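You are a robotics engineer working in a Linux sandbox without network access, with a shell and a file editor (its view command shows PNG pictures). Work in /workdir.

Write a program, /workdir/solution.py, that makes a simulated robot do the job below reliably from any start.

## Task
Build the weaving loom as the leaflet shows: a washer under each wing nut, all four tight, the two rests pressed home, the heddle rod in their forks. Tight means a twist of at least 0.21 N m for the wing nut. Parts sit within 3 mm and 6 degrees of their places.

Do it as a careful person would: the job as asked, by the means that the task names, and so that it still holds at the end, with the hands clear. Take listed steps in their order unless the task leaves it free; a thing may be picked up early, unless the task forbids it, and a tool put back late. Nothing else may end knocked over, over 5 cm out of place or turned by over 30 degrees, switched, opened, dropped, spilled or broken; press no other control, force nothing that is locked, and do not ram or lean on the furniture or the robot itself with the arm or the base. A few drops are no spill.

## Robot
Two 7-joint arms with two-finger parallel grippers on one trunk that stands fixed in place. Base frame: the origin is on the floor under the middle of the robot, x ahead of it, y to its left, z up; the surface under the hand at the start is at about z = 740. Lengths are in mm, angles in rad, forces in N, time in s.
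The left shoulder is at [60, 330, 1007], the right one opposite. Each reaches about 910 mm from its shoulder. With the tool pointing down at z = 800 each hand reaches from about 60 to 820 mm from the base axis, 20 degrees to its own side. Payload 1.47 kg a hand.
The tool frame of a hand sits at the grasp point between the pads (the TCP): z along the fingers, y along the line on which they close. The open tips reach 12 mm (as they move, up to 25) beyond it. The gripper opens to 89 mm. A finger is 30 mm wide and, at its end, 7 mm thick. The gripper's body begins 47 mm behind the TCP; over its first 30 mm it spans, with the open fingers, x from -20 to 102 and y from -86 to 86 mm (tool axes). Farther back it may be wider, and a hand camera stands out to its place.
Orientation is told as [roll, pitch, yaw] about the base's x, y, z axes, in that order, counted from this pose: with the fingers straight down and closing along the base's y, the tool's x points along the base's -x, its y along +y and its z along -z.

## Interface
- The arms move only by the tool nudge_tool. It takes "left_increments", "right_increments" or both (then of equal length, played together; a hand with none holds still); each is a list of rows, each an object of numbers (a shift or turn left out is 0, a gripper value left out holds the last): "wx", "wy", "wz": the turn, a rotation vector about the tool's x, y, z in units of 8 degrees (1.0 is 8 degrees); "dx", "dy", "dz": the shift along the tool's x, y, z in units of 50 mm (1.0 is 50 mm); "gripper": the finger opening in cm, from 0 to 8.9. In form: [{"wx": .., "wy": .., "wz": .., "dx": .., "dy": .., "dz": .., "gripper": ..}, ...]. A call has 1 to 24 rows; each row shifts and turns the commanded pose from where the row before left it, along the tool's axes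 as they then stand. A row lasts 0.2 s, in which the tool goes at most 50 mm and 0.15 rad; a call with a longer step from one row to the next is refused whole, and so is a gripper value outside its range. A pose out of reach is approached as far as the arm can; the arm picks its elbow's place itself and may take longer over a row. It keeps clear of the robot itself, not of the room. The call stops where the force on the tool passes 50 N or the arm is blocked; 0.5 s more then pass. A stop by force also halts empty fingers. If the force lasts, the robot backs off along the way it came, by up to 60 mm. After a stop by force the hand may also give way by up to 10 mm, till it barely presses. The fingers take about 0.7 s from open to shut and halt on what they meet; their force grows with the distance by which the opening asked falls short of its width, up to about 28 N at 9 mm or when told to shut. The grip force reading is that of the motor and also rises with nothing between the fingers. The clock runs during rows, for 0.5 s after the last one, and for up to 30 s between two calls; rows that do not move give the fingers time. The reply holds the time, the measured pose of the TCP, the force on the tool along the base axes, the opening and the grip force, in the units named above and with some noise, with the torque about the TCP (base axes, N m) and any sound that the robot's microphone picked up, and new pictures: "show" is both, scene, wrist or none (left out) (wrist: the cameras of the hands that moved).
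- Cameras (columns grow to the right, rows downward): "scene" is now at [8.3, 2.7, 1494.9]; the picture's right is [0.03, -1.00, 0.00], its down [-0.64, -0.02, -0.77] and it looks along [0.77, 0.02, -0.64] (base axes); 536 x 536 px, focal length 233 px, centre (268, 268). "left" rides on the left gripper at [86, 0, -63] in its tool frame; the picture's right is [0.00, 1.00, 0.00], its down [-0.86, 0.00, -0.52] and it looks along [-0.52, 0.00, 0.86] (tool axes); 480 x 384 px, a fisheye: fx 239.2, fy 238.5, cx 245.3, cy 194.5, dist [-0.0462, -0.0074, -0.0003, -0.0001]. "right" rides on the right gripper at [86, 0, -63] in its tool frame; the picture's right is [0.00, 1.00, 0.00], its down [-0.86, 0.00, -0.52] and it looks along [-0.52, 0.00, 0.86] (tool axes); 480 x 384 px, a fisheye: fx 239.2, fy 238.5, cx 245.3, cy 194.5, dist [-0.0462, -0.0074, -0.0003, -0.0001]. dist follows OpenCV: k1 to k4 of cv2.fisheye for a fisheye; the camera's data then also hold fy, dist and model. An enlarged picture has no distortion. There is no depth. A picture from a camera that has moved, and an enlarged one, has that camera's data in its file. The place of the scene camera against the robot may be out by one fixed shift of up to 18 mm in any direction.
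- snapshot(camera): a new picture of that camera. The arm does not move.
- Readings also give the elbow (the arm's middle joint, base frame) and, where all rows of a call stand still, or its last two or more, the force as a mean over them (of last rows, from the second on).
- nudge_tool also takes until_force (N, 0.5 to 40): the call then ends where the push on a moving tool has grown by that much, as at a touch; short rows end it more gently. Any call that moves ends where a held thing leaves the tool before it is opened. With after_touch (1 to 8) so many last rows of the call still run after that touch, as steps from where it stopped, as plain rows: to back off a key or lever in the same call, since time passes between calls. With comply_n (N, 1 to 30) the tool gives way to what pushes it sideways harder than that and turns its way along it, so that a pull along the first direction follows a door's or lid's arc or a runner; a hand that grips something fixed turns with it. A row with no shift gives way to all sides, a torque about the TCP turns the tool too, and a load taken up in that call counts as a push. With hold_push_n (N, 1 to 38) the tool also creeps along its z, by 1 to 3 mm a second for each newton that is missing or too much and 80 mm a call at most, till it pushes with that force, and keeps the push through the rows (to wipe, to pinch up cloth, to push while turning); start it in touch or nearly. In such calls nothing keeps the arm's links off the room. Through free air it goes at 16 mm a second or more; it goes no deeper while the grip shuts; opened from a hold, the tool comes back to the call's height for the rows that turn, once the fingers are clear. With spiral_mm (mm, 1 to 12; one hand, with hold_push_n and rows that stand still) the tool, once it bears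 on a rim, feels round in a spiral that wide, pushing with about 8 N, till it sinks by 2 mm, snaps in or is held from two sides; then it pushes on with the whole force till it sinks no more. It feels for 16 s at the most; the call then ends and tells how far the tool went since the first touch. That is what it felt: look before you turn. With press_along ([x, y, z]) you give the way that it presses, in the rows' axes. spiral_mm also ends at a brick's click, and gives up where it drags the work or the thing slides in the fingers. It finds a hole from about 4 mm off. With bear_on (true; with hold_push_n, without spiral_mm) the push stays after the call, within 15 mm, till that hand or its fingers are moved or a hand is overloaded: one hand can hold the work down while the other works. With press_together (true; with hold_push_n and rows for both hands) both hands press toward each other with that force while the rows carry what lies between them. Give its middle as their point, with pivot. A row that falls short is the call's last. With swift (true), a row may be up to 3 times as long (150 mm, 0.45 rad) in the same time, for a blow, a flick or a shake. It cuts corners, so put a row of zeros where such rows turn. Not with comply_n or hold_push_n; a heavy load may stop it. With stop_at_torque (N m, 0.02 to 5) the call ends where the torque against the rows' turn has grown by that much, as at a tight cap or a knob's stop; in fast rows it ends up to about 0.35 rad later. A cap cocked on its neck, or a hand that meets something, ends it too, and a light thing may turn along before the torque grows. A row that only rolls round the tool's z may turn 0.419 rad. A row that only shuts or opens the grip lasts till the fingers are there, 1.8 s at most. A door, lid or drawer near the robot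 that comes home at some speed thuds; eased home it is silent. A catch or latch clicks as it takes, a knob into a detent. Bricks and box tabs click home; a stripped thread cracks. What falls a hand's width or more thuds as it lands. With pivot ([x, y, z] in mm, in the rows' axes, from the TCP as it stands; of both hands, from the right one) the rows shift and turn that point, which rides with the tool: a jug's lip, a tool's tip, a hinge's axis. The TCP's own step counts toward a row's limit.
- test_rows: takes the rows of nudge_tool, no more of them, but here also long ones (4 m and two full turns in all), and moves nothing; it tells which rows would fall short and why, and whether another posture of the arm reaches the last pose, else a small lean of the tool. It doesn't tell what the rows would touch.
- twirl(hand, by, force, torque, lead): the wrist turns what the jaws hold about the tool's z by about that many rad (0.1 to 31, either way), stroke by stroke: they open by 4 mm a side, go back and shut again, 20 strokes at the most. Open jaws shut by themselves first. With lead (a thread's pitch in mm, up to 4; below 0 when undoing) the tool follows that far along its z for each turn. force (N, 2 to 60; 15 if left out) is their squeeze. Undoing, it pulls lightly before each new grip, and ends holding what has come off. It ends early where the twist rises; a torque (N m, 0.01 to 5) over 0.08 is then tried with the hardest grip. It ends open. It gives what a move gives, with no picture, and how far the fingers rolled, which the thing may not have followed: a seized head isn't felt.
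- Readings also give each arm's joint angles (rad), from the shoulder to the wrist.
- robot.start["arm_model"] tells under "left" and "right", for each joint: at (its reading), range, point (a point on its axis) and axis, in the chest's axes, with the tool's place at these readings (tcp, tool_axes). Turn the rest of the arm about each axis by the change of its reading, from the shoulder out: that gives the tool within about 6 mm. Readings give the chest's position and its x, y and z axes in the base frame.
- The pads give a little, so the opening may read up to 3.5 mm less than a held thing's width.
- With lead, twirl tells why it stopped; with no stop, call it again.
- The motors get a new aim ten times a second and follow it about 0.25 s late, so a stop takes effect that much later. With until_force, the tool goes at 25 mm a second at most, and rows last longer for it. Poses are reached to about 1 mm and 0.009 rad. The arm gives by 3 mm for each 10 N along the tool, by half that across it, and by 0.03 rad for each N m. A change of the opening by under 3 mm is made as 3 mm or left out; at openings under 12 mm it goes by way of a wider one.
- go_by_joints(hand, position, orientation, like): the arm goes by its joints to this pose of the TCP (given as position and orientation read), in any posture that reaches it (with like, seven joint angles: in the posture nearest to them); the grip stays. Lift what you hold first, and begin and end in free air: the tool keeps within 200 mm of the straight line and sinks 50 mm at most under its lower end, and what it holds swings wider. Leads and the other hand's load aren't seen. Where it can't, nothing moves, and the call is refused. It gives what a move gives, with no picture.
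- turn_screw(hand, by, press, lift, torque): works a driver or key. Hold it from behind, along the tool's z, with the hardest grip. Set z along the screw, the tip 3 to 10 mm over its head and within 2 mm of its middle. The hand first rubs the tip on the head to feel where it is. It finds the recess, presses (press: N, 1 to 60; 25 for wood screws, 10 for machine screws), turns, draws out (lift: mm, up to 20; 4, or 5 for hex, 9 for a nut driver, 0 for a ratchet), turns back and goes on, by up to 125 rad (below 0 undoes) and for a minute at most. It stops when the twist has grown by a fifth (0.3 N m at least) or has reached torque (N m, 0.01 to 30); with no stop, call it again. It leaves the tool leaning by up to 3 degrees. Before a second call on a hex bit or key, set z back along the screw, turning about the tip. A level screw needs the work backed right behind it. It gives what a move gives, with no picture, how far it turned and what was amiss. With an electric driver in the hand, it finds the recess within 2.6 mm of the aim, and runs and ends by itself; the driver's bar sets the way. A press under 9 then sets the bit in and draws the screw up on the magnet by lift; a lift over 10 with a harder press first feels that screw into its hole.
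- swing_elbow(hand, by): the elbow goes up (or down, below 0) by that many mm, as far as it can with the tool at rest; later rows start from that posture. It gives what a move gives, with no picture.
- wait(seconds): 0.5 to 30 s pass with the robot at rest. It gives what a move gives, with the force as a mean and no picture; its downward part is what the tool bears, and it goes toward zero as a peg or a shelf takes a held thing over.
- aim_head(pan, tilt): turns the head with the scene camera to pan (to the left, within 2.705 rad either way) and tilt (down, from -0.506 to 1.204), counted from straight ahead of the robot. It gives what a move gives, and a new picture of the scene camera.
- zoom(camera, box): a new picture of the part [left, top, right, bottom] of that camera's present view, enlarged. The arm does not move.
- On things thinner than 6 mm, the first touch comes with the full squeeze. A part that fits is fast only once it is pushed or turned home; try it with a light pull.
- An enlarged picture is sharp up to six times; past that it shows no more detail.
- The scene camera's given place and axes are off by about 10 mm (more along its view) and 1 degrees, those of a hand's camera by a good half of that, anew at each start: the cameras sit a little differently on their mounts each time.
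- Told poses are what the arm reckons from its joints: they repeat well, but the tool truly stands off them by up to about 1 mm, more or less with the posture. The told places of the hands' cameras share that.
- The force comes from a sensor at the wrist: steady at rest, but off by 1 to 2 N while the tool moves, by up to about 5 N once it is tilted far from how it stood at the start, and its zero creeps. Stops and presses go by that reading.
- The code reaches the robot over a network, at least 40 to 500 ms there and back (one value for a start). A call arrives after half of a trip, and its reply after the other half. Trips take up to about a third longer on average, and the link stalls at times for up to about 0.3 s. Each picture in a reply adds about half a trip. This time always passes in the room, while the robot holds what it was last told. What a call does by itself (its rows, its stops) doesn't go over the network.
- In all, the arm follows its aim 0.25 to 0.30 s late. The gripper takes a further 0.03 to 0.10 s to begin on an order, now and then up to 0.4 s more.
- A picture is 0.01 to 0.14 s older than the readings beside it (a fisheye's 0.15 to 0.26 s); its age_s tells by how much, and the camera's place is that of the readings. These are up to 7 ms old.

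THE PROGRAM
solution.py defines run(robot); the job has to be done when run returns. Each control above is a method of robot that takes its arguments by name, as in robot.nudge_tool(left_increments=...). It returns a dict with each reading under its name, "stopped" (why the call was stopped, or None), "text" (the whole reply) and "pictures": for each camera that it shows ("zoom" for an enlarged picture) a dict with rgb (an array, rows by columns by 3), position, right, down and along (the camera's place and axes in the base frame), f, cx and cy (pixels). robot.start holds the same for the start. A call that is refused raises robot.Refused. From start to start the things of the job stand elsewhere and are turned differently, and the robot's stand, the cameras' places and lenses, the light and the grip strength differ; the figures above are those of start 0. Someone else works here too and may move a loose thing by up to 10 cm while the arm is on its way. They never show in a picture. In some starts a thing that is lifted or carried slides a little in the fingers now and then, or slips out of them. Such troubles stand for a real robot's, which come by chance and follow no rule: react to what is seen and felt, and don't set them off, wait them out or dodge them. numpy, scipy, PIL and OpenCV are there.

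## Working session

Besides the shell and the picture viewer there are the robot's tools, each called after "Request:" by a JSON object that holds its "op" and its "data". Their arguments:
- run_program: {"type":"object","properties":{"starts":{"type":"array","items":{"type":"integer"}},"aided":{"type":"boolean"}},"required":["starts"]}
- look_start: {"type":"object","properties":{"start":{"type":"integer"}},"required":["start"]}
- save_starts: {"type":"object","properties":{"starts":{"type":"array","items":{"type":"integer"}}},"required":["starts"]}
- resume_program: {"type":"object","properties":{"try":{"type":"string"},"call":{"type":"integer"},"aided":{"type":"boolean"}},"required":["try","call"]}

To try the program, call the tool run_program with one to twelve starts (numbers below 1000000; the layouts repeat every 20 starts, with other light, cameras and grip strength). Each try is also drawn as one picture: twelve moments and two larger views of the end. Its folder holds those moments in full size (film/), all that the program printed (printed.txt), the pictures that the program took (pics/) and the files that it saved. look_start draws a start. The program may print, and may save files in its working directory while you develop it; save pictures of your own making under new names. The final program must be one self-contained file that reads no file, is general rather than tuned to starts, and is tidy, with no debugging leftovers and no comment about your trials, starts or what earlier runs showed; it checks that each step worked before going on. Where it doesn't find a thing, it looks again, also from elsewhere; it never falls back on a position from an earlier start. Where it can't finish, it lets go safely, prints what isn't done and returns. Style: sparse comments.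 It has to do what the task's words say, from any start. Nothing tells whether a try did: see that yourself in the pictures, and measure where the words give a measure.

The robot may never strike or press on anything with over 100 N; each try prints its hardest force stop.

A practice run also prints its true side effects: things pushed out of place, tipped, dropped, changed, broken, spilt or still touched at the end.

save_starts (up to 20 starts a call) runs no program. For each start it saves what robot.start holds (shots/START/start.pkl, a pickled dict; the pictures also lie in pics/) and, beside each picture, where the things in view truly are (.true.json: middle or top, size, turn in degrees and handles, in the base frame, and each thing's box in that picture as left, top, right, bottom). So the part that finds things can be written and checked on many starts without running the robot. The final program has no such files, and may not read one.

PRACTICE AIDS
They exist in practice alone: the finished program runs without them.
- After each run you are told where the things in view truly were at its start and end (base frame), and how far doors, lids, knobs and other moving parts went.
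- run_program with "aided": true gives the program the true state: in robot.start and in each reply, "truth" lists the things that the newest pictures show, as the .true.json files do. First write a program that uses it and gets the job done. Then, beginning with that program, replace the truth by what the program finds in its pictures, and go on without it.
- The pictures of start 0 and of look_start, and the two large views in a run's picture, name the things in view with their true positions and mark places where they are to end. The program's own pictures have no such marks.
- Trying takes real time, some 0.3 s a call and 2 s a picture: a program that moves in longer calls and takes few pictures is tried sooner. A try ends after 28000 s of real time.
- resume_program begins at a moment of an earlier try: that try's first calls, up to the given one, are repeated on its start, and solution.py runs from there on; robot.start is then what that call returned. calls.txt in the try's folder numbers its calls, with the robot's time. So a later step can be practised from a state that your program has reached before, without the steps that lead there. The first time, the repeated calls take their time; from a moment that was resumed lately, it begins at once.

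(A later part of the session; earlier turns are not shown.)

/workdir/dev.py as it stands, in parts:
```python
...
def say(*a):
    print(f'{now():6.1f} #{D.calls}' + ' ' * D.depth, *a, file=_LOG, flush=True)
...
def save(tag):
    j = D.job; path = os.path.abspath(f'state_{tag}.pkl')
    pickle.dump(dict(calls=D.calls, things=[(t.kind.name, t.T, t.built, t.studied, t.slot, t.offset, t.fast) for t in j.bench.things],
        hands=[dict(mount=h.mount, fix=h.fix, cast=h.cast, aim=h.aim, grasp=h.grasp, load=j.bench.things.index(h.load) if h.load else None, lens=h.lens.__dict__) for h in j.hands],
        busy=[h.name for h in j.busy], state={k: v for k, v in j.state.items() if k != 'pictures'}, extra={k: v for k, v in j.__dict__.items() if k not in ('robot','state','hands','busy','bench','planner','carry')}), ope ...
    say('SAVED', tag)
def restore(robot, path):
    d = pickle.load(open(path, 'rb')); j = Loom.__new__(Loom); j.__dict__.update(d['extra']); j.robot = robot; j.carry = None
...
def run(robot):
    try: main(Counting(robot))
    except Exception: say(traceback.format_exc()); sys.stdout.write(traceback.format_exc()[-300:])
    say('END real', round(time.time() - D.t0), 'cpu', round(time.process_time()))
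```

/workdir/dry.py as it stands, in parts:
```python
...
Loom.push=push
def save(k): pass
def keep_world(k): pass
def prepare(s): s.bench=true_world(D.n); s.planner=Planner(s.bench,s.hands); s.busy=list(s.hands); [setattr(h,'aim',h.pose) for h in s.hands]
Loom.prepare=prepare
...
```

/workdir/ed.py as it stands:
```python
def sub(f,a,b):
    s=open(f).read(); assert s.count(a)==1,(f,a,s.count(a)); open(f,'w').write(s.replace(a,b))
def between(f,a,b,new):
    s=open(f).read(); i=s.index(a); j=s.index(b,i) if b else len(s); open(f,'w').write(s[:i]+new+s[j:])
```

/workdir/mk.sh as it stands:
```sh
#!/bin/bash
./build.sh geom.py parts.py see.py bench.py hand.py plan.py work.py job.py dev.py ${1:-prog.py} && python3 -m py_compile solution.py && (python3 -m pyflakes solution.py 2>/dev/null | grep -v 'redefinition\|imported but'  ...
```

```bash
cd /workdir; python3 - <<'E'
from ed import *
sub('dev.py',"if k not in ('robot','state','hands','busy','bench','planner','carry')}","if k not in ('robot','state','hands','busy','bench','planner','carry') and not callable(v)}")
sub('dev.py',"sys.stdout.write(traceback.format_exc()[-300:])","sys.stdout.write('CRASH ' + traceback.format_exc().strip().split(chr(10))[-1][:150])")
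sub('dev.py',"    say('SAVED', tag)\n","")
sub('dry.py',"def save(k): pass\ndef keep_world(k): pass\n","_sv=save\ndef save(k):\n    os.chdir('tmp/dry'); _sv(0); os.chdir(root)\n")
E
./mk.sh prog_x.py; python3 dry.py "[3]"; ./lg 023_start164 0 60 | tail -8
```

```text
left: 
3: t 534 cpu 19 jumps 47 clasp:11 ~~~~~~~~~~~^^^^^^^^^^^^^^^^^^^^^^^^^^^^^^^^^^^^^^^^^^^^^^^^^^^^^^^^^^^^^^^^^^^^^^^^^^^^^^^^^^^^^^^^^^^^^^^^^^^^^^^^^^^^^^^^^^^^^^^
 hands=[dict(mount=h.mount, fix=h.fix, cast=h.cast, aim=h.aim, grasp=h.grasp, load=j.bench.things.index(h.load) if h.load else None, lens=h.lens.__dict__) for h in j.hand
 ^^^^^^^^^^^^^^^^^^^^^^^^^^^^^^^^^^^^^^^^^^^^^^^^^^^^^^^^^^^^^^^^^^^^^^^^^^^^^^^^^^^^^^^^^^^^^^^^^^^^^^^^^^^^^^^^^^^^^^^^^^^^^^^^^^^^^^^^^^^^^^^^^^^^^^^^^^^^^^^^^^^^^^^^^
 busy=[h.name for h in j.busy], state={k: v for k, v in j.state.items() if k != 'pictures'}, extra={k: v for k, v in j.__dict__.items() if k not in ('robot','state','hand
 ^^^^^^^^^^^^^^^^^^^^^^^^^^^^^^^^^^^^^^^^^^^^^^^^^^^^^^^^^^^^^^^^^^^^^^^^^^^^^^^^^^^^^^^^^^^^^^^^^^^^^^^^^^^^^^^^^^^^^^^^^^^^^^^^^^^^^^^^^^^^^^^^^^^^^^^^^^^^^^^^^^^^^^^^^
AttributeError: Can't get local object 'main.<locals>.undone'

 50.5 #48 END real 371 cpu 14
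```

Request:
{"op": "run_program", "data": {"starts": [164,167,168,157,158,159,160,161,186,151,153,154], "aided": true}}

```text
start 164: the program ran to its end; ended at 900 s after 548 calls; force stops 0; side effects: none; picture: runs/024_start164/film.png
truly, at the start (base frame, mm): loom rail middle [691.0, 200.0, 773.0], turned 65.0 degrees; warp beam middle [548.0, 437.0, 761.0], turned 7.0 degrees; warp beam middle [647.0, 590.0, 761.0], turned 11.0 degrees; steel washer middle [519.0, -75.0, 758.0], turned -90.0 degrees; steel washer middle [579.0, -75.0, 758.0], turned -90.0 degrees; steel washer middle [639.0, -75.0, 758.0], turned -90.0 degrees; heddle rod middle [629.0, -17.0, 760.0], turned -90.0 degrees; heddle rest middle [573.0, -138.0, 757.0], turned 159.0 degrees; heddle rest middle [636.0, -283.0, 753.0], turned -170.0 degrees; wing nut middle [520.0, -189.0, 755.0], turned -175.0 degrees; wing nut middle [508.0, -262.0, 754.0], turned 131.0 degrees; wing nut middle [691.0, -251.0, 754.0], turned 41.0 degrees; wing nut middle [564.0, -259.0, 755.0], turned 95.0 degrees; loom rail middle [544.0, 170.0, 773.0], turned -90.0 degrees; work board middle [639.0, 170.0, 751.0], turned -90.0 degrees
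truly, at the end (base frame, mm): loom rail middle [677.0, 199.0, 773.0], turned 88.0 degrees; warp beam middle [580.0, 85.0, 781.0], turned -2.0 degrees; warp beam middle [591.0, 321.0, 781.0], turned -2.0 degrees; steel washer middle [682.0, 317.0, 786.0], turned -88.0 degrees; steel washer middle [579.0, -75.0, 758.0], turned -90.0 degrees; steel washer middle [639.0, -75.0, 758.0], turned -90.0 degrees; heddle rod middle [585.0, 203.0, 797.0], turned 88.0 degrees; heddle rest middle [493.0, 207.0, 782.0], turned 87.0 degrees; heddle rest middle [677.0, 199.0, 782.0], turned 88.0 degrees; wing nut middle [520.0, -189.0, 755.0], turned -175.0 degrees; wing nut middle [509.0, -262.0, 754.0], turned 131.0 degrees; wing nut middle [691.0, -251.0, 754.0], turned 41.0 degrees; wing nut middle [682.0, 317.0, 795.0], turned 93.0 degrees; loom rail middle [493.0, 207.0, 773.0], turned -93.0 degrees; pompom kit box middle [294.0, -609.0, 758.0], turned 3.0 degrees; yarn skein middle [299.0, -699.0, 759.0], turned 4.0 degrees
left:

start 167: the program ran to its end; ended at 1002 s after 619 calls; force stops 1, the hardest at 50 N; side effects: none; picture: runs/024_start167/film.png
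truly, at the start (base frame, mm): loom rail middle [622.0, 230.0, 773.0], turned 91.0 degrees; warp beam middle [655.0, 586.0, 761.0], turned -7.0 degrees; warp beam middle [675.0, 461.0, 761.0], turned -37.0 degrees; steel washer middle [519.0, -75.0, 758.0], turned -90.0 degrees; steel washer middle [579.0, -75.0, 758.0], turned -90.0 degrees; steel washer middle [639.0, -75.0, 758.0], turned -90.0 degrees; heddle rod middle [629.0, -17.0, 760.0], turned -90.0 degrees; heddle rest middle [608.0, -267.0, 757.0], turned 167.0 degrees; heddle rest middle [607.0, -235.0, 774.0], turned 167.0 degrees; wing nut middle [664.0, -278.0, 747.0], turned -99.0 degrees; wing nut middle [746.0, -116.0, 755.0], turned -30.0 degrees; wing nut middle [731.0, -185.0, 754.0], turned -126.0 degrees; wing nut middle [706.0, -233.0, 754.0], turned -86.0 degrees; loom rail middle [468.0, 177.0, 773.0], turned -136.0 degrees; work board middle [639.0, 170.0, 751.0], turned -90.0 degrees
truly, at the end (base frame, mm): loom rail middle [678.0, 201.0, 773.0], turned -91.0 degrees; warp beam middle [584.0, 86.0, 781.0], turned -2.0 degrees; warp beam middle [589.0, 322.0, 781.0], turned -2.0 degrees; steel washer middle [493.0, 90.0, 786.0], turned -94.0 degrees; steel washer middle [579.0, -75.0, 758.0], turned -90.0 degrees; steel washer middle [639.0, -75.0, 758.0], turned -90.0 degrees; heddle rod middle [629.0, -17.0, 760.0], turned -90.0 degrees; heddle rest middle [496.0, 208.0, 782.0], turned 89.0 degrees; heddle rest middle [678.0, 201.0, 782.0], turned -91.0 degrees; wing nut middle [664.0, -278.0, 747.0], turned -99.0 degrees; wing nut middle [731.0, -185.0, 754.0], turned -125.0 degrees; wing nut middle [493.0, 90.0, 796.0], turned -53.0 degrees; loom rail middle [496.0, 208.0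, 773.0], turned -91.0 degrees; pompom kit box middle [294.0, -609.0, 758.0], turned 3.0 degrees; label feeder middle [535.0, -664.0, 777.0], turned -90.0 degrees; yarn skein middle [299.0, -699.0, 759.0], turned 4.0 degrees
CRASH RuntimeError: dev time limit

start 168: the program ran to its end; ended at 1006 s after 552 calls; force stops 0; side effects: none; picture: runs/024_start168/film.png
truly, at the start (base frame, mm): loom rail middle [647.0, 184.0, 773.0], turned 171.0 degrees; warp beam middle [609.0, 285.0, 761.0], turned 0.0 degrees; warp beam middle [580.0, 398.0, 761.0], turned 176.0 degrees; steel washer middle [519.0, -225.0, 758.0], turned -90.0 degrees; steel washer middle [579.0, -225.0, 758.0], turned -90.0 degrees; steel washer middle [639.0, -225.0, 758.0], turned -90.0 degrees; steel washer middle [699.0, -225.0, 758.0], turned -90.0 degrees; heddle rod middle [629.0, -167.0, 760.0], turned -90.0 degrees; heddle rest middle [657.0, -353.0, 776.0], turned 86.0 degrees; heddle rest middle [698.0, -386.0, 757.0], turned -47.0 degrees; wing nut middle [605.0, -385.0, 754.0], turned -9.0 degrees; wing nut middle [696.0, -328.0, 755.0], turned 107.0 degrees; wing nut middle [741.0, -341.0, 754.0], turned 156.0 degrees; wing nut middle [507.0, -430.0, 747.0], turned -141.0 degrees; loom rail middle [468.0, 23.0, 773.0], turned 160.0 degrees; work board middle [639.0, 20.0, 751.0], turned -90.0 degrees
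truly, at the end (base frame, mm): loom rail middle [679.0, 53.0, 773.0], turned -91.0 degrees; warp beam middle [590.0, 173.0, 781.0], turned -1.0 degrees; warp beam middle [585.0, -63.0, 781.0], turned -1.0 degrees; steel washer middle [681.0, 171.0, 786.0], turned -96.0 degrees; steel washer middle [579.0, -225.0, 758.0], turned -90.0 degrees; steel washer middle [639.0, -225.0, 758.0], turned -90.0 degrees; steel washer middle [699.0, -225.0, 758.0], turned -90.0 degrees; heddle rod middle [629.0, -167.0, 760.0], turned -90.0 degrees; heddle rest middle [657.0, -353.0, 776.0], turned 86.0 degrees; heddle rest middle [679.0, 53.0, 782.0], turned 89.0 degrees; wing nut middle [606.0, -385.0, 754.0], turned -9.0 degrees; wing nut middle [681.0, 171.0, 795.0], turned 80.0 degrees; wing nut middle [741.0, -341.0, 754.0], turned 156.0 degrees; wing nut middle [507.0, -431.0, 747.0], turned -141.0 degrees; loom rail middle [494.0, 57.0, 773.0], turned 89.0 degrees; pompom kit box middle [294.0, -759.0, 758.0], turned 3.0 degrees
CRASH RuntimeError: dev time limit

start 157: the program ran to its end; ended at 830 s after 461 calls; force stops 0; side effects: none; picture: runs/024_start157/film.png
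truly, at the start (base frame, mm): loom rail middle [668.0, 154.0, 773.0], turned -70.0 degrees; warp beam middle [609.0, 335.0, 761.0], turned 0.0 degrees; warp beam middle [558.0, 465.0, 761.0], turned -17.0 degrees; steel washer middle [519.0, -175.0, 758.0], turned -90.0 degrees; steel washer middle [579.0, -175.0, 758.0], turned -90.0 degrees; steel washer middle [639.0, -175.0, 758.0], turned -90.0 degrees; heddle rod middle [629.0, -117.0, 760.0], turned -90.0 degrees; heddle rest middle [551.0, -358.0, 757.0], turned -37.0 degrees; heddle rest middle [644.0, -385.0, 753.0], turned 153.0 degrees; wing nut middle [689.0, -233.0, 755.0], turned -22.0 degrees; wing nut middle [551.0, -249.0, 754.0], turned 152.0 degrees; wing nut middle [742.0, -247.0, 754.0], turned 7.0 degrees; wing nut middle [732.0, -293.0, 754.0], turned -141.0 degrees; loom rail middle [452.0, 92.0, 772.0], turned 159.0 degrees; work board middle [639.0, 70.0, 751.0], turned -90.0 degrees
truly, at the end (base frame, mm): loom rail middle [672.0, 91.0, 773.0], turned 86.0 degrees; warp beam middle [588.0, 214.0, 781.0], turned -3.0 degrees; warp beam middle [571.0, -21.0, 781.0], turned 177.0 degrees; steel washer middle [496.0, 218.0, 786.0], turned -92.0 degrees; steel washer middle [579.0, -174.0, 758.0], turned -90.0 degrees; steel washer middle [639.0, -174.0, 758.0], turned -90.0 degrees; steel washer middle [699.0, -174.0, 758.0], turned -90.0 degrees; heddle rod middle [580.0, 96.0, 797.0], turned -93.0 degrees; heddle rest middle [487.0, 101.0, 782.0], turned 86.0 degrees; heddle rest middle [672.0, 91.0, 782.0], turned 86.0 degrees; wing nut middle [688.0, -232.0, 755.0], turned -23.0 degrees; wing nut middle [551.0, -248.0, 754.0], turned 152.0 degrees; wing nut middle [496.0, 219.0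, 795.0], turned 120.0 degrees; wing nut middle [733.0, -293.0, 754.0], turned -141.0 degrees; loom rail middle [487.0, 101.0, 773.0], turned 86.0 degrees; pompom kit box middle [294.0, -709.0, 758.0], turned 3.0 degrees
left:

start 158: the program ran to its end; ended at 1001 s after 565 calls; force stops 0; side effects: none; picture: runs/024_start158/film.png
truly, at the start (base frame, mm): loom rail middle [689.0, 315.0, 773.0], turned 0.0 degrees; warp beam middle [689.0, 543.0, 761.0], turned -18.0 degrees; warp beam middle [673.0, 426.0, 761.0], turned -5.0 degrees; steel washer middle [569.0, -125.0, 758.0], turned -90.0 degrees; steel washer middle [629.0, -125.0, 758.0], turned -90.0 degrees; heddle rod middle [679.0, -67.0, 760.0], turned -90.0 degrees; heddle rest middle [620.0, -230.0, 757.0], turned -24.0 degrees; heddle rest middle [779.0, -228.0, 757.0], turned -25.0 degrees; wing nut middle [537.0, -228.0, 755.0], turned -24.0 degrees; wing nut middle [633.0, -308.0, 755.0], turned 30.0 degrees; wing nut middle [583.0, -179.0, 754.0], turned 180.0 degrees; loom rail middle [555.0, 66.0, 773.0], turned -3.0 degrees; work board middle [689.0, 120.0, 751.0], turned -90.0 degrees
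truly, at the end (base frame, mm): loom rail middle [722.0, 222.0, 773.0], turned 77.0 degrees; warp beam middle [605.0, 126.0, 781.0], turned -12.0 degrees; warp beam middle [658.0, 355.0, 781.0], turned -12.0 degrees; steel washer middle [696.0, 106.0, 786.0], turned -107.0 degrees; steel washer middle [629.0, -125.0, 758.0], turned -90.0 degrees; heddle rod middle [679.0, -67.0, 760.0], turned -90.0 degrees; heddle rest middle [448.0, 22.0, 748.0], turned 5.0 degrees; heddle rest middle [779.0, -229.0, 757.0], turned -25.0 degrees; wing nut middle [537.0, -228.0, 755.0], turned -24.0 degrees; wing nut middle [695.0, 107.0, 795.0], turned 29.0 degrees; wing nut middle [583.0, -179.0, 754.0], turned 180.0 degrees; loom rail middle [542.0, 260.0, 773.0], turned -103.0 degrees; pompom kit box middle [344.0, -659.0, 758.0], turned 3.0 degrees; yarn skein middle [349.0, -749.0, 759.0], turned 4.0 degrees; label feeder middle [585.0, -714.0, 777.0], turned -90.0 degrees; work board middle [689.0, 120.0, 751.0], turned -90.0 degrees
CRASH RuntimeError: dev time limit

start 159: the program ran to its end; ended at 1001 s after 750 calls; force stops 0; side effects: none; picture: runs/024_start159/film.png
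truly, at the start (base frame, mm): loom rail middle [689.0, 265.0, 773.0], turned 0.0 degrees; warp beam middle [659.0, 335.0, 761.0], turned 0.0 degrees; warp beam middle [657.0, 470.0, 761.0], turned 39.0 degrees; heddle rod middle [679.0, -117.0, 760.0], turned -90.0 degrees; heddle rest middle [789.0, -319.0, 757.0], turned 123.0 degrees; heddle rest middle [733.0, -366.0, 757.0], turned 138.0 degrees; wing nut middle [569.0, -242.0, 758.0], turned -70.0 degrees; wing nut middle [613.0, -218.0, 755.0], turned 176.0 degrees; wing nut middle [685.0, -354.0, 754.0], turned -48.0 degrees; loom rail middle [559.0, 104.0, 773.0], turned -172.0 degrees; pompom kit box middle [344.0, -709.0, 758.0], turned 3.0 degrees; yarn skein middle [349.0, -799.0, 759.0], turned 4.0 degrees; yarn skein middle [349.0, -884.0, 759.0], turned 1.0 degrees; label feeder middle [585.0, -764.0, 777.0], turned -90.0 degrees; pin tin middle [479.0, -889.0, 757.0], turned -90.0 degrees
truly, at the end (base frame, mm): loom rail middle [703.0, 7.0, 773.0], turned -117.0 degrees; warp beam middle [568.0, -58.0, 781.0], turned -25.0 degrees; warp beam middle [672.0, 153.0, 781.0], turned -26.0 degrees; steel washer middle [485.0, -19.0, 786.0], turned -111.0 degrees; heddle rod middle [676.0, -159.0, 760.0], turned 90.0 degrees; heddle rest middle [789.0, -319.0, 757.0], turned 123.0 degrees; heddle rest middle [734.0, -365.0, 757.0], turned 138.0 degrees; wing nut middle [486.0, -19.0, 795.0], turned 18.0 degrees; wing nut middle [613.0, -218.0, 755.0], turned 176.0 degrees; wing nut middle [742.0, -244.0, 754.0], turned -63.0 degrees; wing nut middle [686.0, -353.0, 754.0], turned -48.0 degrees; loom rail middle [538.0, 87.0, 773.0], turned 64.0 degrees; work board middle [690.0, 71.0, 751.0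], turned -90.0 degrees; leaflet middle [972.0, 70.0, 873.0], turned -90.0 degrees
CRASH RuntimeError: dev time limit

start 160: the program ran to its end; ended at 1001 s after 774 calls; force stops 0; side effects: none; picture: runs/024_start160/film.png
truly, at the start (base frame, mm): loom rail middle [660.0, 229.0, 773.0], turned 11.0 degrees; warp beam middle [659.0, 385.0, 761.0], turned 0.0 degrees; warp beam middle [706.0, 442.0, 761.0], turned -178.0 degrees; steel washer middle [569.0, -125.0, 758.0], turned -90.0 degrees; steel washer middle [629.0, -125.0, 758.0], turned -90.0 degrees; heddle rod middle [679.0, -67.0, 760.0], turned -90.0 degrees; heddle rest middle [765.0, -304.0, 757.0], turned 51.0 degrees; heddle rest middle [793.0, -139.0, 757.0], turned -25.0 degrees; wing nut middle [741.0, -238.0, 755.0], turned -52.0 degrees; wing nut middle [627.0, -328.0, 748.0], turned -5.0 degrees; wing nut middle [691.0, -229.0, 754.0], turned 126.0 degrees; wing nut middle [738.0, -177.0, 754.0], turned -174.0 degrees; loom rail middle [594.0, 55.0, 773.0], turned 33.0 degrees; pompom kit box middle [344.0, -659.0, 758.0], turned 3.0 degrees; yarn skein middle [349.0, -749.0, 759.0], turned 4.0 degrees; yarn skein middle [349.0, -834.0, 759.0], turned 1.0 degrees
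truly, at the end (base frame, mm): loom rail middle [591.0, 185.0, 773.0], turned -81.0 degrees; warp beam middle [597.0, -64.0, 761.0], turned -29.0 degrees; warp beam middle [878.0, -225.0, 852.0], turned -132.0 degrees; steel washer middle [888.0, -215.0, 762.0], turned 145.0 degrees; steel washer middle [629.0, -125.0, 758.0], turned -90.0 degrees; steel washer middle [681.0, -141.0, 750.0], turned -90.0 degrees; steel washer middle [749.0, -125.0, 758.0], turned -90.0 degrees; heddle rod middle [690.0, 34.0, 760.0], turned -91.0 degrees; heddle rest middle [765.0, -304.0, 757.0], turned 51.0 degrees; heddle rest middle [793.0, -143.0, 762.0], turned -35.0 degrees; wing nut middle [882.0, -222.0, 759.0], turned -35.0 degrees; wing nut middle [627.0, -329.0, 748.0], turned -5.0 degrees; wing nut middle [691.0, -229.0, 754.0], turned 126.0 degrees; wing nut middle [738.0, -177.0, 754.0], turned -174.0 degrees; loom rail middle [798.0, -136.0, 764.0], turned 145.0 degrees; work board middle [689.0, 120.0, 751.0], turned -90.0 degrees
CRASH RuntimeError: dev time limit

start 161: the program ran to its end; ended at 1001 s after 613 calls; force stops 0; side effects: none; picture: runs/024_start161/film.png
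truly, at the start (base frame, mm): loom rail middle [700.0, 263.0, 773.0], turned 101.0 degrees; warp beam middle [609.0, 435.0, 761.0], turned 0.0 degrees; warp beam middle [701.0, 524.0, 761.0], turned -18.0 degrees; steel washer middle [519.0, -75.0, 758.0], turned -90.0 degrees; steel washer middle [579.0, -75.0, 758.0], turned -90.0 degrees; heddle rod middle [629.0, -17.0, 760.0], turned -90.0 degrees; heddle rest middle [725.0, -162.0, 757.0], turned 20.0 degrees; heddle rest middle [716.0, -280.0, 755.0], turned -111.0 degrees; wing nut middle [493.0, -158.0, 755.0], turned -165.0 degrees; wing nut middle [564.0, -120.0, 754.0], turned -49.0 degrees; wing nut middle [539.0, -165.0, 754.0], turned 164.0 degrees; wing nut middle [592.0, -198.0, 754.0], turned 139.0 degrees; loom rail middle [505.0, 141.0, 773.0], turned 58.0 degrees; work board middle [639.0, 170.0, 751.0], turned -90.0 degrees
truly, at the end (base frame, mm): loom rail middle [675.0, 203.0, 773.0], turned -91.0 degrees; warp beam middle [586.0, 322.0, 781.0], turned -1.0 degrees; warp beam middle [581.0, 87.0, 781.0], turned -1.0 degrees; steel washer middle [494.0, 325.0, 786.0], turned -101.0 degrees; steel washer middle [579.0, -75.0, 758.0], turned -90.0 degrees; heddle rod middle [629.0, -17.0, 760.0], turned -90.0 degrees; heddle rest middle [675.0, 203.0, 782.0], turned 89.0 degrees; heddle rest middle [492.0, 207.0, 782.0], turned 89.0 degrees; wing nut middle [495.0, 325.0, 798.0], turned -162.0 degrees; wing nut middle [567.0, -120.0, 755.0], turned -47.0 degrees; wing nut middle [539.0, -165.0, 754.0], turned 164.0 degrees; wing nut middle [592.0, -198.0, 754.0], turned 139.0 degrees; loom rail middle [492.0, 207.0, 773.0], turned 89.0 degrees; pompom kit box middle [294.0, -609.0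, 758.0], turned 3.0 degrees; yarn skein middle [299.0, -699.0, 759.0], turned 4.0 degrees; label feeder middle [535.0, -664.0, 777.0], turned -90.0 degrees
CRASH RuntimeError: dev time limit

start 186: the program ran to its end; ended at 1002 s after 667 calls; force stops 0; side effects: none; picture: runs/024_start186/film.png
truly, at the start (base frame, mm): loom rail middle [639.0, 265.0, 773.0], turned 0.0 degrees; warp beam middle [651.0, 317.0, 761.0], turned 180.0 degrees; warp beam middle [583.0, 472.0, 761.0], turned -167.0 degrees; steel washer middle [519.0, -175.0, 758.0], turned -90.0 degrees; steel washer middle [579.0, -175.0, 758.0], turned -90.0 degrees; steel washer middle [639.0, -175.0, 758.0], turned -90.0 degrees; steel washer middle [699.0, -175.0, 758.0], turned -90.0 degrees; heddle rod middle [629.0, -117.0, 760.0], turned -90.0 degrees; heddle rest middle [576.0, -240.0, 757.0], turned 133.0 degrees; heddle rest middle [588.0, -317.0, 757.0], turned 12.0 degrees; wing nut middle [671.0, -357.0, 755.0], turned 60.0 degrees; wing nut middle [742.0, -217.0, 754.0], turned -79.0 degrees; wing nut middle [714.0, -266.0, 754.0], turned 171.0 degrees; wing nut middle [487.0, -262.0, 754.0], turned 166.0 degrees; loom rail middle [542.0, 125.0, 773.0], turned 28.0 degrees; work board middle [639.0, 70.0, 751.0], turned -90.0 degrees
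truly, at the end (base frame, mm): loom rail middle [425.0, -76.0, 769.0], turned -91.0 degrees; warp beam middle [332.0, -176.0, 765.0], turned 169.0 degrees; warp beam middle [337.0, 60.0, 769.0], turned 169.0 degrees; steel washer middle [422.0, -194.0, 779.0], turned -83.0 degrees; steel washer middle [579.0, -175.0, 758.0], turned -90.0 degrees; steel washer middle [639.0, -175.0, 758.0], turned -90.0 degrees; heddle rod middle [629.0, -117.0, 760.0], turned -90.0 degrees; heddle rest middle [425.0, -76.0, 778.0], turned 89.0 degrees; heddle rest middle [450.0, -87.0, 780.0], turned 82.0 degrees; wing nut middle [407.0, 30.0, 752.0], turned 30.0 degrees; wing nut middle [742.0, -217.0, 754.0], turned -79.0 degrees; wing nut middle [714.0, -267.0, 754.0], turned 171.0 degrees; wing nut middle [487.0, -262.0, 754.0], turned 166.0 degrees; loom rail middle [520.0, 65.0, 773.0], turned -114.0 degrees; pompom kit box middle [294.0, -709.0, 758.0], turned 3.0 degrees; label feeder middle [535.0, -764.0, 777.0], turned -90.0 degrees
CRASH RuntimeError: dev time limit

start 151: the program ran to its end; ended at 1001 s after 695 calls; force stops 0; side effects: none; picture: runs/024_start151/film.png
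truly, at the start (base frame, mm): loom rail middle [692.0, 120.0, 773.0], turned -87.0 degrees; warp beam middle [659.0, 335.0, 761.0], turned 0.0 degrees; warp beam middle [612.0, 478.0, 761.0], turned -50.0 degrees; steel washer middle [569.0, -175.0, 758.0], turned -90.0 degrees; heddle rod middle [679.0, -117.0, 760.0], turned -90.0 degrees; heddle rest middle [559.0, -302.0, 776.0], turned 71.0 degrees; heddle rest middle [622.0, -253.0, 757.0], turned -109.0 degrees; wing nut middle [632.0, -367.0, 752.0], turned 101.0 degrees; wing nut middle [752.0, -316.0, 754.0], turned 131.0 degrees; wing nut middle [641.0, -301.0, 754.0], turned 4.0 degrees; loom rail middle [523.0, 66.0, 773.0], turned -115.0 degrees; work board middle [689.0, 70.0, 751.0], turned -90.0 degrees
truly, at the end (base frame, mm): loom rail middle [717.0, 198.0, 773.0], turned 91.0 degrees; warp beam middle [622.0, 314.0, 781.0], turned -179.0 degrees; warp beam middle [629.0, 77.0, 781.0], turned 1.0 degrees; steel washer middle [570.0, -175.0, 758.0], turned -90.0 degrees; steel washer middle [630.0, -175.0, 758.0], turned -90.0 degrees; heddle rod middle [625.0, 196.0, 797.0], turned -89.0 degrees; heddle rest middle [717.0, 198.0, 782.0], turned 91.0 degrees; heddle rest middle [534.0, 194.0, 782.0], turned 92.0 degrees; wing nut middle [432.0, 36.0, 746.0], turned -36.0 degrees; wing nut middle [538.0, 76.0, 795.0], turned -56.0 degrees; wing nut middle [642.0, -301.0, 754.0], turned 4.0 degrees; loom rail middle [534.0, 194.0, 773.0], turned 92.0 degrees; pompom kit box middle [344.0, -709.0, 758.0], turned 3.0 degrees; yarn skein middle [349.0, -799.0, 759.0], turned 4.0 degrees; label feeder middle [585.0, -764.0, 777.0], turned -90.0 degrees; yarn skein middle [349.0, -884.0, 759.0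], turned 1.0 degrees
left:

start 153: the program ran to its end; ended at 1010 s after 651 calls; force stops 0; side effects: none; picture: runs/024_start153/film.png
truly, at the start (base frame, mm): loom rail middle [691.0, 191.0, 773.0], turned -128.0 degrees; warp beam middle [587.0, 414.0, 761.0], turned -19.0 degrees; warp beam middle [628.0, 533.0, 761.0], turned 13.0 degrees; steel washer middle [519.0, -75.0, 758.0], turned -90.0 degrees; steel washer middle [579.0, -75.0, 758.0], turned -90.0 degrees; heddle rod middle [629.0, -17.0, 760.0], turned -90.0 degrees; heddle rest middle [589.0, -231.0, 757.0], turned 167.0 degrees; heddle rest middle [630.0, -253.0, 757.0], turned 66.0 degrees; wing nut middle [493.0, -192.0, 754.0], turned -93.0 degrees; wing nut middle [715.0, -229.0, 754.0], turned -119.0 degrees; wing nut middle [741.0, -168.0, 754.0], turned -36.0 degrees; wing nut middle [499.0, -237.0, 754.0], turned -41.0 degrees; loom rail middle [501.0, 200.0, 773.0], turned 102.0 degrees; work board middle [639.0, 170.0, 751.0], turned -90.0 degrees
truly, at the end (base frame, mm): loom rail middle [677.0, 202.0, 773.0], turned 87.0 degrees; warp beam middle [580.0, 86.0, 781.0], turned -1.0 degrees; warp beam middle [592.0, 321.0, 781.0], turned -1.0 degrees; steel washer middle [500.0, 323.0, 786.0], turned -94.0 degrees; steel washer middle [580.0, -75.0, 758.0], turned -90.0 degrees; heddle rod middle [630.0, -17.0, 760.0], turned -90.0 degrees; heddle rest middle [677.0, 202.0, 782.0], turned 87.0 degrees; heddle rest middle [494.0, 205.0, 782.0], turned 87.0 degrees; wing nut middle [494.0, -192.0, 754.0], turned -93.0 degrees; wing nut middle [500.0, 323.0, 795.0], turned 91.0 degrees; wing nut middle [742.0, -168.0, 754.0], turned -36.0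 degrees; wing nut middle [500.0, -237.0, 754.0], turned -41.0 degrees; loom rail middle [494.0, 205.0, 773.0], turned 87.0 degrees; pompom kit box middle [294.0, -609.0, 758.0], turned 3.0 degrees; label feeder middle [535.0, -664.0, 777.0], turned -90.0 degrees; yarn skein middle [299.0, -699.0, 759.0], turned 4.0 degrees
CRASH RuntimeError: dev time limit

start 154: the program ran to its end; ended at 723 s after 463 calls; force stops 0; side effects: none; picture: runs/024_start154/film.png
truly, at the start (base frame, mm): loom rail middle [677.0, 62.0, 773.0], turned -80.0 degrees; warp beam middle [609.0, 235.0, 761.0], turned 0.0 degrees; warp beam middle [657.0, 372.0, 761.0], turned -32.0 degrees; steel washer middle [519.0, -275.0, 758.0], turned -90.0 degrees; steel washer middle [579.0, -275.0, 758.0], turned -90.0 degrees; steel washer middle [639.0, -275.0, 758.0], turned -90.0 degrees; steel washer middle [699.0, -275.0, 758.0], turned -90.0 degrees; heddle rod middle [629.0, -217.0, 760.0], turned -90.0 degrees; heddle rest middle [529.0, -458.0, 757.0], turned 5.0 degrees; heddle rest middle [590.0, -413.0, 757.0], turned 156.0 degrees; wing nut middle [744.0, -389.0, 755.0], turned -37.0 degrees; wing nut middle [574.0, -325.0, 754.0], turned -162.0 degrees; wing nut middle [678.0, -325.0, 754.0], turned -124.0 degrees; wing nut middle [692.0, -434.0, 754.0], turned 49.0 degrees; loom rail middle [481.0, 32.0, 773.0], turned -26.0 degrees; work board middle [639.0, -30.0, 751.0], turned -90.0 degrees
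truly, at the end (base frame, mm): loom rail middle [683.0, 0.0, 773.0], turned -91.0 degrees; warp beam middle [593.0, 118.0, 781.0], turned 0.0 degrees; warp beam middle [587.0, -118.0, 781.0], turned 0.0 degrees; steel washer middle [680.0, -118.0, 786.0], turned -85.0 degrees; steel washer middle [580.0, -275.0, 758.0], turned -90.0 degrees; steel washer middle [640.0, -275.0, 758.0], turned -90.0 degrees; steel washer middle [700.0, -274.0, 758.0], turned -90.0 degrees; heddle rod middle [589.0, 0.0, 797.0], turned -90.0 degrees; heddle rest middle [683.0, 0.0, 782.0], turned 89.0 degrees; heddle rest middle [498.0, 0.0, 782.0], turned 89.0 degrees; wing nut middle [745.0, -388.0, 755.0], turned -37.0 degrees; wing nut middle [574.0, -325.0, 754.0], turned -162.0 degrees; wing nut middle [679.0, -325.0, 754.0], turned -124.0 degrees; wing nut middle [680.0, -118.0, 795.0], turned 110.0 degrees; loom rail middle [498.0, 0.0, 773.0], turned -91.0 degrees; pompom kit box middle [294.0, -809.0, 758.0], turned 3.0 degrees
left:
```

```bash
cd /workdir; for s in 168 157 158 159 160 161 186 151 164 153 154 167; do echo "== $s"; grep -h 'CURVE\|TIGHTEN' runs/024_start$s/dev.log | cut -c1-400 | head -5; done
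```

```text
== 168
 683.5 #368 TIGHTEN mode 0
 703.9 #381 CURVE 20 -0.038:0.10 -0.087:0.11 -0.128:0.12 -0.169:0.13 -0.219:0.15 -0.263:0.17 -0.305:0.24 -0.350:0.21 -0.393:0.24 -0.441:0.27 -0.485:0.29 -0.530:0.38
== 157
 549.3 #296 TIGHTEN mode 1
 590.3 #324 CURVE 20 -0.040:0.05 -0.089:0.05 -0.133:0.04 -0.176:0.06 -0.219:0.07 -0.268:0.08 -0.311:0.08 -0.352:0.11 -0.400:0.10 -0.445:0.14 -0.494:0.15 -0.534:0.18 -0.577:0.20 -0.621:0.23 -0.672:0.24 -0.712:0.28 -0.757:0.30 -0.801:0.32 -0.846:0.29 -0.888:0.35 -0.934:0.41 -0.978:0.43 -1.021:0.41 -1.064:0.48 -1.108:0.46 -1.159:0.43 -1.201:0.52
== 158
 787.1 #436 TIGHTEN mode 2
 833.5 #467 CURVE 20 -0.041:0.02 -0.088:0.04 -0.128:0.04 -0.176:0.07 -0.219:0.08 -0.262:0.11 -0.308:0.16 -0.353:0.14 -0.398:0.17 -0.440:0.19 -0.486:0.20 -0.529:0.24 -0.575:0.24 -0.616:0.28 -0.667:0.30 -0.713:0.32 -0.754:0.35 -0.796:0.36 -0.841:0.41 -0.887:0.38 -0.934:0.41 -0.974:0.41 -1.018:0.40 -1.063:0.48 -1.110:0.50 -1.152:0.51 -1.196:0.53 -1.243:0.53 -1.285:0.52 -1.330:0.52
== 159
 477.6 #319 TIGHTEN mode 3
 515.3 #350 CURVE 20 -0.047:0.06 -0.088:0.06 -0.132:0.06 -0.177:0.09 -0.221:0.12 -0.265:0.13 -0.308:0.15 -0.350:0.17 -0.399:0.21 -0.443:0.23 -0.486:0.23 -0.530:0.26 -0.575:0.31 -0.619:0.30 -0.661:0.33 -0.701:0.38 -0.752:0.39 -0.793:0.41 -0.837:0.44 -0.884:0.48 -0.928:0.50 -0.975:0.37 -1.020:0.47 -1.062:0.52 -1.102:0.60 -1.144:0.63 -1.193:0.65 -1.240:0.63 -1.279:0.66 -1.326:0.67
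 518.7 #353 TIGHTEN mode 3
 556.1 #384 CURVE 20 -0.031:0.45 -0.071:0.51 -0.107:0.73 -0.152:0.82 -0.197:0.81 -0.246:0.74 -0.284:0.75 -0.329:0.76 -0.375:0.82 -0.420:0.87 -0.464:0.91 -0.507:0.86 -0.551:0.86 -0.593:0.85 -0.640:0.88 -0.684:0.87 -0.729:0.91 -0.775:0.82 -0.820:0.91 -0.865:0.83 -0.911:0.82 -0.956:0.78 -1.001:0.75 -1.050:0.77 -1.094:0.76 -1.139:0.70 -1.192:0.51 -1.239:0.50 -1.279:0.47 -1.328:0.48
== 160
 558.4 #363 TIGHTEN mode 4
 598.8 #394 CURVE 4 -0.042:0.03 -0.093:0.03 -0.133:0.04 -0.184:0.05 -0.229:0.04 -0.273:0.05 -0.317:0.05 -0.360:0.05 -0.405:0.05 -0.449:0.06 -0.502:0.06 -0.545:0.04 -0.591:0.06 -0.634:0.05 -0.678:0.05 -0.719:0.04 -0.764:0.04 -0.817:0.04 -0.858:0.05 -0.905:0.05 -0.945:0.04 -0.994:0.06 -1.037:0.04 -1.081:0.04 -1.130:0.04 -1.170:0.03 -1.214:0.05 -1.263:0.04 -1.310:0.04 -1.350:0.04
 608.4 #397 TIGHTEN mode 4
 630.6 #414 CURVE 4 -0.043:0.10 -0.086:0.09 -0.131:0.12 -0.175:0.13 -0.222:0.13 -0.266:0.16 -0.308:0.18 -0.353:0.19 -0.396:0.21 -0.442:0.24 -0.484:0.23 -0.531:0.31 -0.573:0.31 -0.622:0.31 -0.664:0.32 -0.711:0.38
== 161
 700.3 #421 TIGHTEN mode 5
 744.2 #452 CURVE 10 -0.043:0.06 -0.089:0.06 -0.133:0.05 -0.177:0.06 -0.222:0.05 -0.264:0.07 -0.311:0.07 -0.353:0.07 -0.400:0.07 -0.445:0.07 -0.491:0.07 -0.543:0.07 -0.585:0.06 -0.627:0.06 -0.675:0.06 -0.718:0.07 -0.761:0.06 -0.810:0.07 -0.854:0.07 -0.895:0.06 -0.941:0.07 -0.988:0.08 -1.032:0.07 -1.075:0.07 -1.126:0.07 -1.168:0.08 -1.211:0.07 -1.261:0.08 -1.302:0.07 -1.348:0.07
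== 186
== 151
 767.2 #540 TIGHTEN mode 7
 791.8 #560 CURVE 20 -0.043:0.02 -0.087:0.03 -0.132:0.07 -0.179:0.06 -0.223:0.08 -0.265:0.11 -0.308:0.12 -0.357:0.13 -0.397:0.17 -0.443:0.21 -0.493:0.22 -0.530:0.22 -0.575:0.25 -0.621:0.27 -0.666:0.31 -0.710:0.32 -0.755:0.36 -0.797:0.38 -0.842:0.42
== 164
 501.6 #309 TIGHTEN mode 8
== 153
 479.1 #303 TIGHTEN mode 9
 508.8 #313 TIGHTEN mode 9
 526.6 #321 TIGHTEN mode 9
== 154
 464.9 #297 TIGHTEN mode 10
 484.7 #305 TIGHTEN mode 10
== 167
 768.7 #477 TIGHTEN mode 11
```

```bash
cd /workdir; for s in 168 157 158 159 160 161 186 151 164 153 154 167; do echo "== $s"; grep -h 'STEP\|PRINT' runs/024_start$s/dev.log | awk '{t=int($1); $1="";$2=""; gsub("STEP ",""); gsub("PRINT","!"); printf "%d%s;", t, $0}' | sed 's/  */ /g' | cut -c1-1100; echo; done
```

```text
== 168
0 begin;60 lay_rail;124 lay_rail;163 check;181 slide_rail;211 check;227 lay_beam 0;274 lay_beam 1;323 put_washer 0;336 ! a washer is not where it was;387 put_washer 0;437 start_nut 0;516 start_nut 0;708 put_rest 0;813 press_rest 0;846 put_rest 1;846 ! a rest is missing;890 put_rest 1;912 ! a rest is not where it was;965 put_rest 1;987 ! a rest is not where it was;

== 157
0 begin;57 lay_rail;121 lay_rail;158 check;175 lay_beam 0;223 lay_beam 1;263 put_washer 2;310 start_nut 2;395 start_nut 2;594 put_rest 0;659 press_rest 0;696 put_rest 1;749 press_rest 1;780 put_rod;

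== 158
0 begin;58 lay_rail;118 lay_rail;161 check;178 slide_rail;204 check;220 lay_beam 0;268 lay_beam 1;307 put_washer 1;350 start_nut 1;549 start_nut 1;607 ! the wings of a nut are not between the fingers;655 screw_on 1;838 put_rest 0;894 ! a rest has slipped out of the hand;950 slide_rail;984 check;

== 159
0 begin;46 lay_rail;79 ! a rail has slipped out of the hand;95 lay_rail;141 lay_rail;175 check;188 lay_beam 0;226 lay_beam 1;259 put_washer 3;296 start_nut 3;561 ! the wings of a nut are not between the fingers;579 ! the frame is not in sight;623 slide_rail;663 check;683 slide_rail;706 check;724 slide_rail;749 check;766 slide_rail;791 check;808 slide_rail;836 check;856 slide_rail;882 check;900 slide_rail;928 check;947 slide_rail;970 check;988 slide_rail;

== 160
0 begin;52 lay_rail;104 lay_rail;139 check;153 slide_rail;173 check;186 slide_rail;211 check;225 lay_beam 0;264 lay_beam 1;305 put_washer 0;339 start_nut 0;418 start_nut 0;634 put_rest 0;708 ! the frame is not where it was;741 ! the frame is not in sight;763 ! the frame is not in sight;791 ! the frame is not in sight;815 ! the frame is not in sight;836 ! the frame is not in sight;861 ! the frame is not in sight;887 ! the frame is not in sight;911 ! the frame is not in sight;934 ! the frame is not in sight;958 ! the frame is not in sight;980 ! the frame is not in sight;

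== 161
0 begin;54 lay_rail;108 lay_rail;159 check;175 slide_rail;210 check;231 lay_beam 0;274 lay_beam 1;318 put_washer 2;357 start_nut 2;440 ! it found no way there; nothing moved;497 start_nut 2;595 start_nut 2;748 put_rest 0;815 press_rest 0;850 put_rest 1;906 press_rest 1;936 ! a rest is not in its place;981 put_rest 1;981 ! a rest is missing;

== 186
0 begin;52 lay_rail;107 lay_rail;146 check;161 slide_rail;194 check;214 lay_beam 0;257 lay_beam 1;300 put_washer 1;346 start_nut 1;415 start_nut 1;447 ! a wing nut has slid in the fingers;506 start_nut 1;604 ! the frame is not where it was;662 slide_rail;707 check;724 put_rest 0;790 press_rest 0;826 ! a rest is not in its place;864 put_rest 0;973 ! the frame is not where it was;

== 151
0 begin;45 lay_rail;77 ! a beam is not where it was;91 lay_rail;137 lay_rail;174 lay_rail;212 check;225 lay_beam 0;265 lay_beam 1;302 put_washer 3;342 start_nut 3;428 start_nut 3;448 ! a wing nut has slipped out of the hand;481 start_nut 3;560 start_nut 3;643 ! the wings of a nut are not between the fingers;678 screw_on 3;795 put_rest 0;862 press_rest 0;888 put_rest 1;932 press_rest 1;963 put_rod;

== 164
0 begin;49 lay_rail;108 lay_rail;142 check;157 lay_beam 0;196 lay_beam 1;235 put_washer 0;269 start_nut 0;350 start_nut 0;515 put_rest 0;584 press_rest 0;615 put_rest 1;709 ! a rest does not go into its holes;766 put_rest 1;828 press_rest 1;852 put_rod;

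== 153
0 begin;47 lay_rail;99 lay_rail;133 check;147 lay_beam 0;186 lay_beam 1;219 put_washer 2;257 start_nut 2;341 start_nut 2;537 put_rest 0;570 ! a rest is not where it was;611 put_rest 0;692 press_rest 0;725 put_rest 1;813 press_rest 1;833 ! a rest is not in its place;877 put_rest 1;877 ! a rest is missing;918 put_rest 1;918 ! a rest is missing;959 put_rest 1;959 ! a rest is missing;999 put_rest 1;999 ! a rest is missing;

== 154
0 begin;50 lay_rail;101 lay_rail;133 check;148 lay_beam 0;184 lay_beam 1;217 put_washer 1;259 start_nut 1;319 start_nut 1;497 put_rest 0;554 press_rest 0;579 put_rest 1;660 press_rest 1;687 put_rod;

== 167
0 begin;49 lay_rail;100 lay_rail;147 check;162 slide_rail;194 check;215 lay_beam 0;256 lay_beam 1;296 put_washer 3;336 start_nut 3;445 ! something is in the way of the wing nut;493 start_nut 3;542 ! a wing nut is not where it was;583 start_nut 3;785 put_rest 0;846 press_rest 0;877 put_rest 1;930 press_rest 1;956 ! a rest is not in its place;
```

```bash
cd /workdir; cat lg; ./lg 024_start160 630 712 210 | grep -v 'M -\?0.0[0-9] J7' | head -50;
```

```text
#!/bin/bash
# lg RUN t0 t1 width
awk -v a=${2:-0} -v b=${3:-99999} '$1+0>=a && $1+0<=b' runs/$1*/dev.log | grep -v 'the force on the tool changed\|SAVED\|^ *[0-9.]* #[0-9]* *<' | sed -E 's/ +/ /g; s/\[ /[/g; s/ \]/]/g; s/\.\. //g' | cut -c1-${4:-170}
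 630.6 #414 hold_push_n=4 [723.6 337.2 820.7] aim [-1.2 -0.2 0.2] w 3.2 F [2.5 0.8 3.1] M 0.32 J7 1.377
 630.6 #414 CURVE 4 -0.043:0.10 -0.086:0.09 -0.131:0.12 -0.175:0.13 -0.222:0.13 -0.266:0.16 -0.308:0.18 -0.353:0.19 -0.396:0.21 -0.442:0.24 -0.484:0.23 -0.531:0.31 -0.573:0.31 -0.622:0.31 -0.664:0.32 -0.711:0.3
 630.6 #415 TRUTH rail [534.0, 224.0, 773.0] y-93.0 t0; nut [724.0, 335.0, 795.0] y87.0 t0; rail [717.0, 218.0, 773.0] y-93.0 t0;
 634.1 #417 TRUTH rail [534.0, 224.0, 773.0] y-93.0 t0; beam [619.0, 103.0, 781.0] y-2.0 t0; beam [632.0, 339.0, 781.0] y178.0 t0; nut [723.0, 335.0, 795.0] y87.0 t0; rail [717.0, 218.0, 773.0] y-93.0 t0;
 634.1 #417 STEP put_rest 0
 634.1 #417 study <rest [799.5 -126.9 757.9] yaw 155.4 tilt 91.4>
 637.9 #419 hand=left position=[380.086722733485, 520.0181120410572, 980.0225021722941] like=[-0.10387149294281141, -0.44362170691706376, -0.41126347723932144, 2.4184432924222268, -0.1452598467453804, 1.0494282
 642.6 #421 hand=right position=[731.7974305299297, -140.75413338468672, 863.2367831720509] like=[0.29453369102508087, 0.9704419098944533, -0.041823029967946304, 0.8775754432629616, 0.03590968795626148, 1.29402
 644.8 #422 [731.8 -139.8 854.5] aim [0.1 -0.9 -0.4] w 88.8 F [0.3 -1.1 0.1] M 0.0 J7 0.26
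 646.5 #424 [731.9 -209.9 854.2] aim [0. -0.8 -0.1] w 88.8 F [0.1 -1.1 0.] M 0.0 J7 0.161
 646.5 #425 v109 met 0.74 <rest [799.1 -126.6 757.8] yaw 155.0 tilt 91.3>
 646.5 #425 study <rest [755.9 -295.8 758.3] yaw -130.5 tilt 89.3>
 651.5 #426 hand=right position=[706.7395769617691, -305.6985145824233, 855.0485141993784] like=[0.09504790985120701, 0.7187934841281939, -0.08187021431773274, 1.33885059019457, 0.06091871861621845, 1.086218923
 654.6 #429 [707. -375.6 855.] aim [-0.2 -0.1 0.] w 88.8 F [0.1 -1.2 0.2] M 0.0 J7 -0.096
 654.6 #430 v111 met 0.74 <rest [755.9 -295.9 757.3] yaw -129.5 tilt 90.4>
 654.6 #430 first_carry -> (<[794. -138. 758.] right c5.3 w40+6 p-26/r-0->p65 [722. 219. 771.]> True) 0.9s
 662.0 #431 hand=right position=[785.046415422697, -156.84552116769652, 857.1613136463504] like=[0.20394116122574307, 0.940764108264348, -0.11562052663367302, 1.0503764084149947, 0.5740831712898978, 0.970890956
 663.5 #433 inspect v113 r <rest [798.6 -127.4 757.] yaw 155.4 tilt 89.6> d [0.2 0.8 0.9 2.9 -0.6 -0.] met 0.64
 663.5 #433 clasp <[793. -139. 757.] right c4.7 w40+6 p-26/r0->p64 [722. 219. 771.]>
 673.7 #439 lower 0.25 miss [-0.54 -0.04] F [0.2 -1.3 0.3] w 46.0
 674.8 #440 grip 31 40.0
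 676.9 #442 regard v114 r w 40.0 [-23.4 0.1 35.8] yaw 90.2 tilt 115.2 d [0. 0.5 -2.9 -1.2 1.3 0.3] met 0.73
 680.8 #444 hand=right position=[788.6126044835484, -112.70560562459161, 883.6881331264365] like=[0.44578953986768166, 0.9742960306821061, -0.3197975743989266, 0.9335245442822846, 0.3262223426560856, 0.98938012
 682.0 #445 hand=right position=[790.534050285131, -41.551693133383196, 892.770693660652] like=[0.6914163419856559, 1.0494281686877796, -0.502811470166306, 0.902127122131239, 0.09681773279851608, 0.873873313477
 683.7 #446 hand=right position=[699.8484614188028, 219.44636335061216, 887.3872743208286] like=[1.1861885056040067, 1.3140308639781266, -0.8638906801930741, 0.8785096335979686, -0.3609848394305638, 0.504479897
 685.0 #447 [700.1 219.4 859.7] aim [-0.2 0.1 -0.3] w 40.0 F [0.2 -1. 0.3] M 0.16 J7 1.491
 685.0 #448 refit v115 [-4.8 -0.3 0.] -3.3 met 1.00
 685.0 #449 regard v116 r w 40.0 [-23. -0.2 35.5] yaw 90.4 tilt 115.5 d [-0.2 -0.1 0.4 0.5 0.7 0.4] met 0.77
 689.1 #450 ! nudge_tool None | heard: snap q 
 689.1 #450 [697.2 219.6 826.8] aim [0. 0. 0.] w 40.0 F [-1. -5.5 7.8] M 0.18 J7 1.539
 692.5 #453 [696.1 219.6 819.9] aim [-3.6 2.5 -6.9] w 40.0 F [3.1 -7.2 15.2] M 0.14 J7 1.524
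 695.4 #455 lower 3.59 miss [0.43 -0.91] F [3.3 -9.8 18.5] w 40.0
 698.5 #456 until_force=15 [693.3 225.4 816.] aim [2.5 -5.8 0.3] w 40.0 F [3.1 -4.3 17.3] M 0.17 J7 1.538
 699.6 #457 until_force=6 [693.3 225.3 815.9] aim [0. 0. 0.] w 40.0 F [0.4 -0.9 0.8] M 0.19 J7 1.545
 699.6 #457 lower 2.19 miss [-2.07 4.79] F [0.4 -0.9 0.8] w 40.0
 702.7 #458 until_force=15 [693.1 225. 815.9] aim [0.2 0.3 -1.] w 40.0 F [-1.9 -3. 4.] M 0.15 J7 1.546
 704.8 #459 lower 2.19 miss [-0.87 1.59] F [-1.7 -0.5 1.4] w 40.0
 706.6 #460 [695.4 220.5 845.8] aim [-0.9 1.6 0.1] w 40.0 F [0.1 -1.1 -3.] M 0.15 J7 1.52
 708.0 #461 [696.3 219.4 861.2] aim [-0.9 1.1 -0.5] w 40.0 F [0.1 -1. -2.9] M 0.14 J7 1.485
 708.0 #462 refit v117 [0. -0. 0.] -0.0 met 0.06
 708.0 #462 PRINT the frame is not where it was
 708.0 #462 put_back right
```

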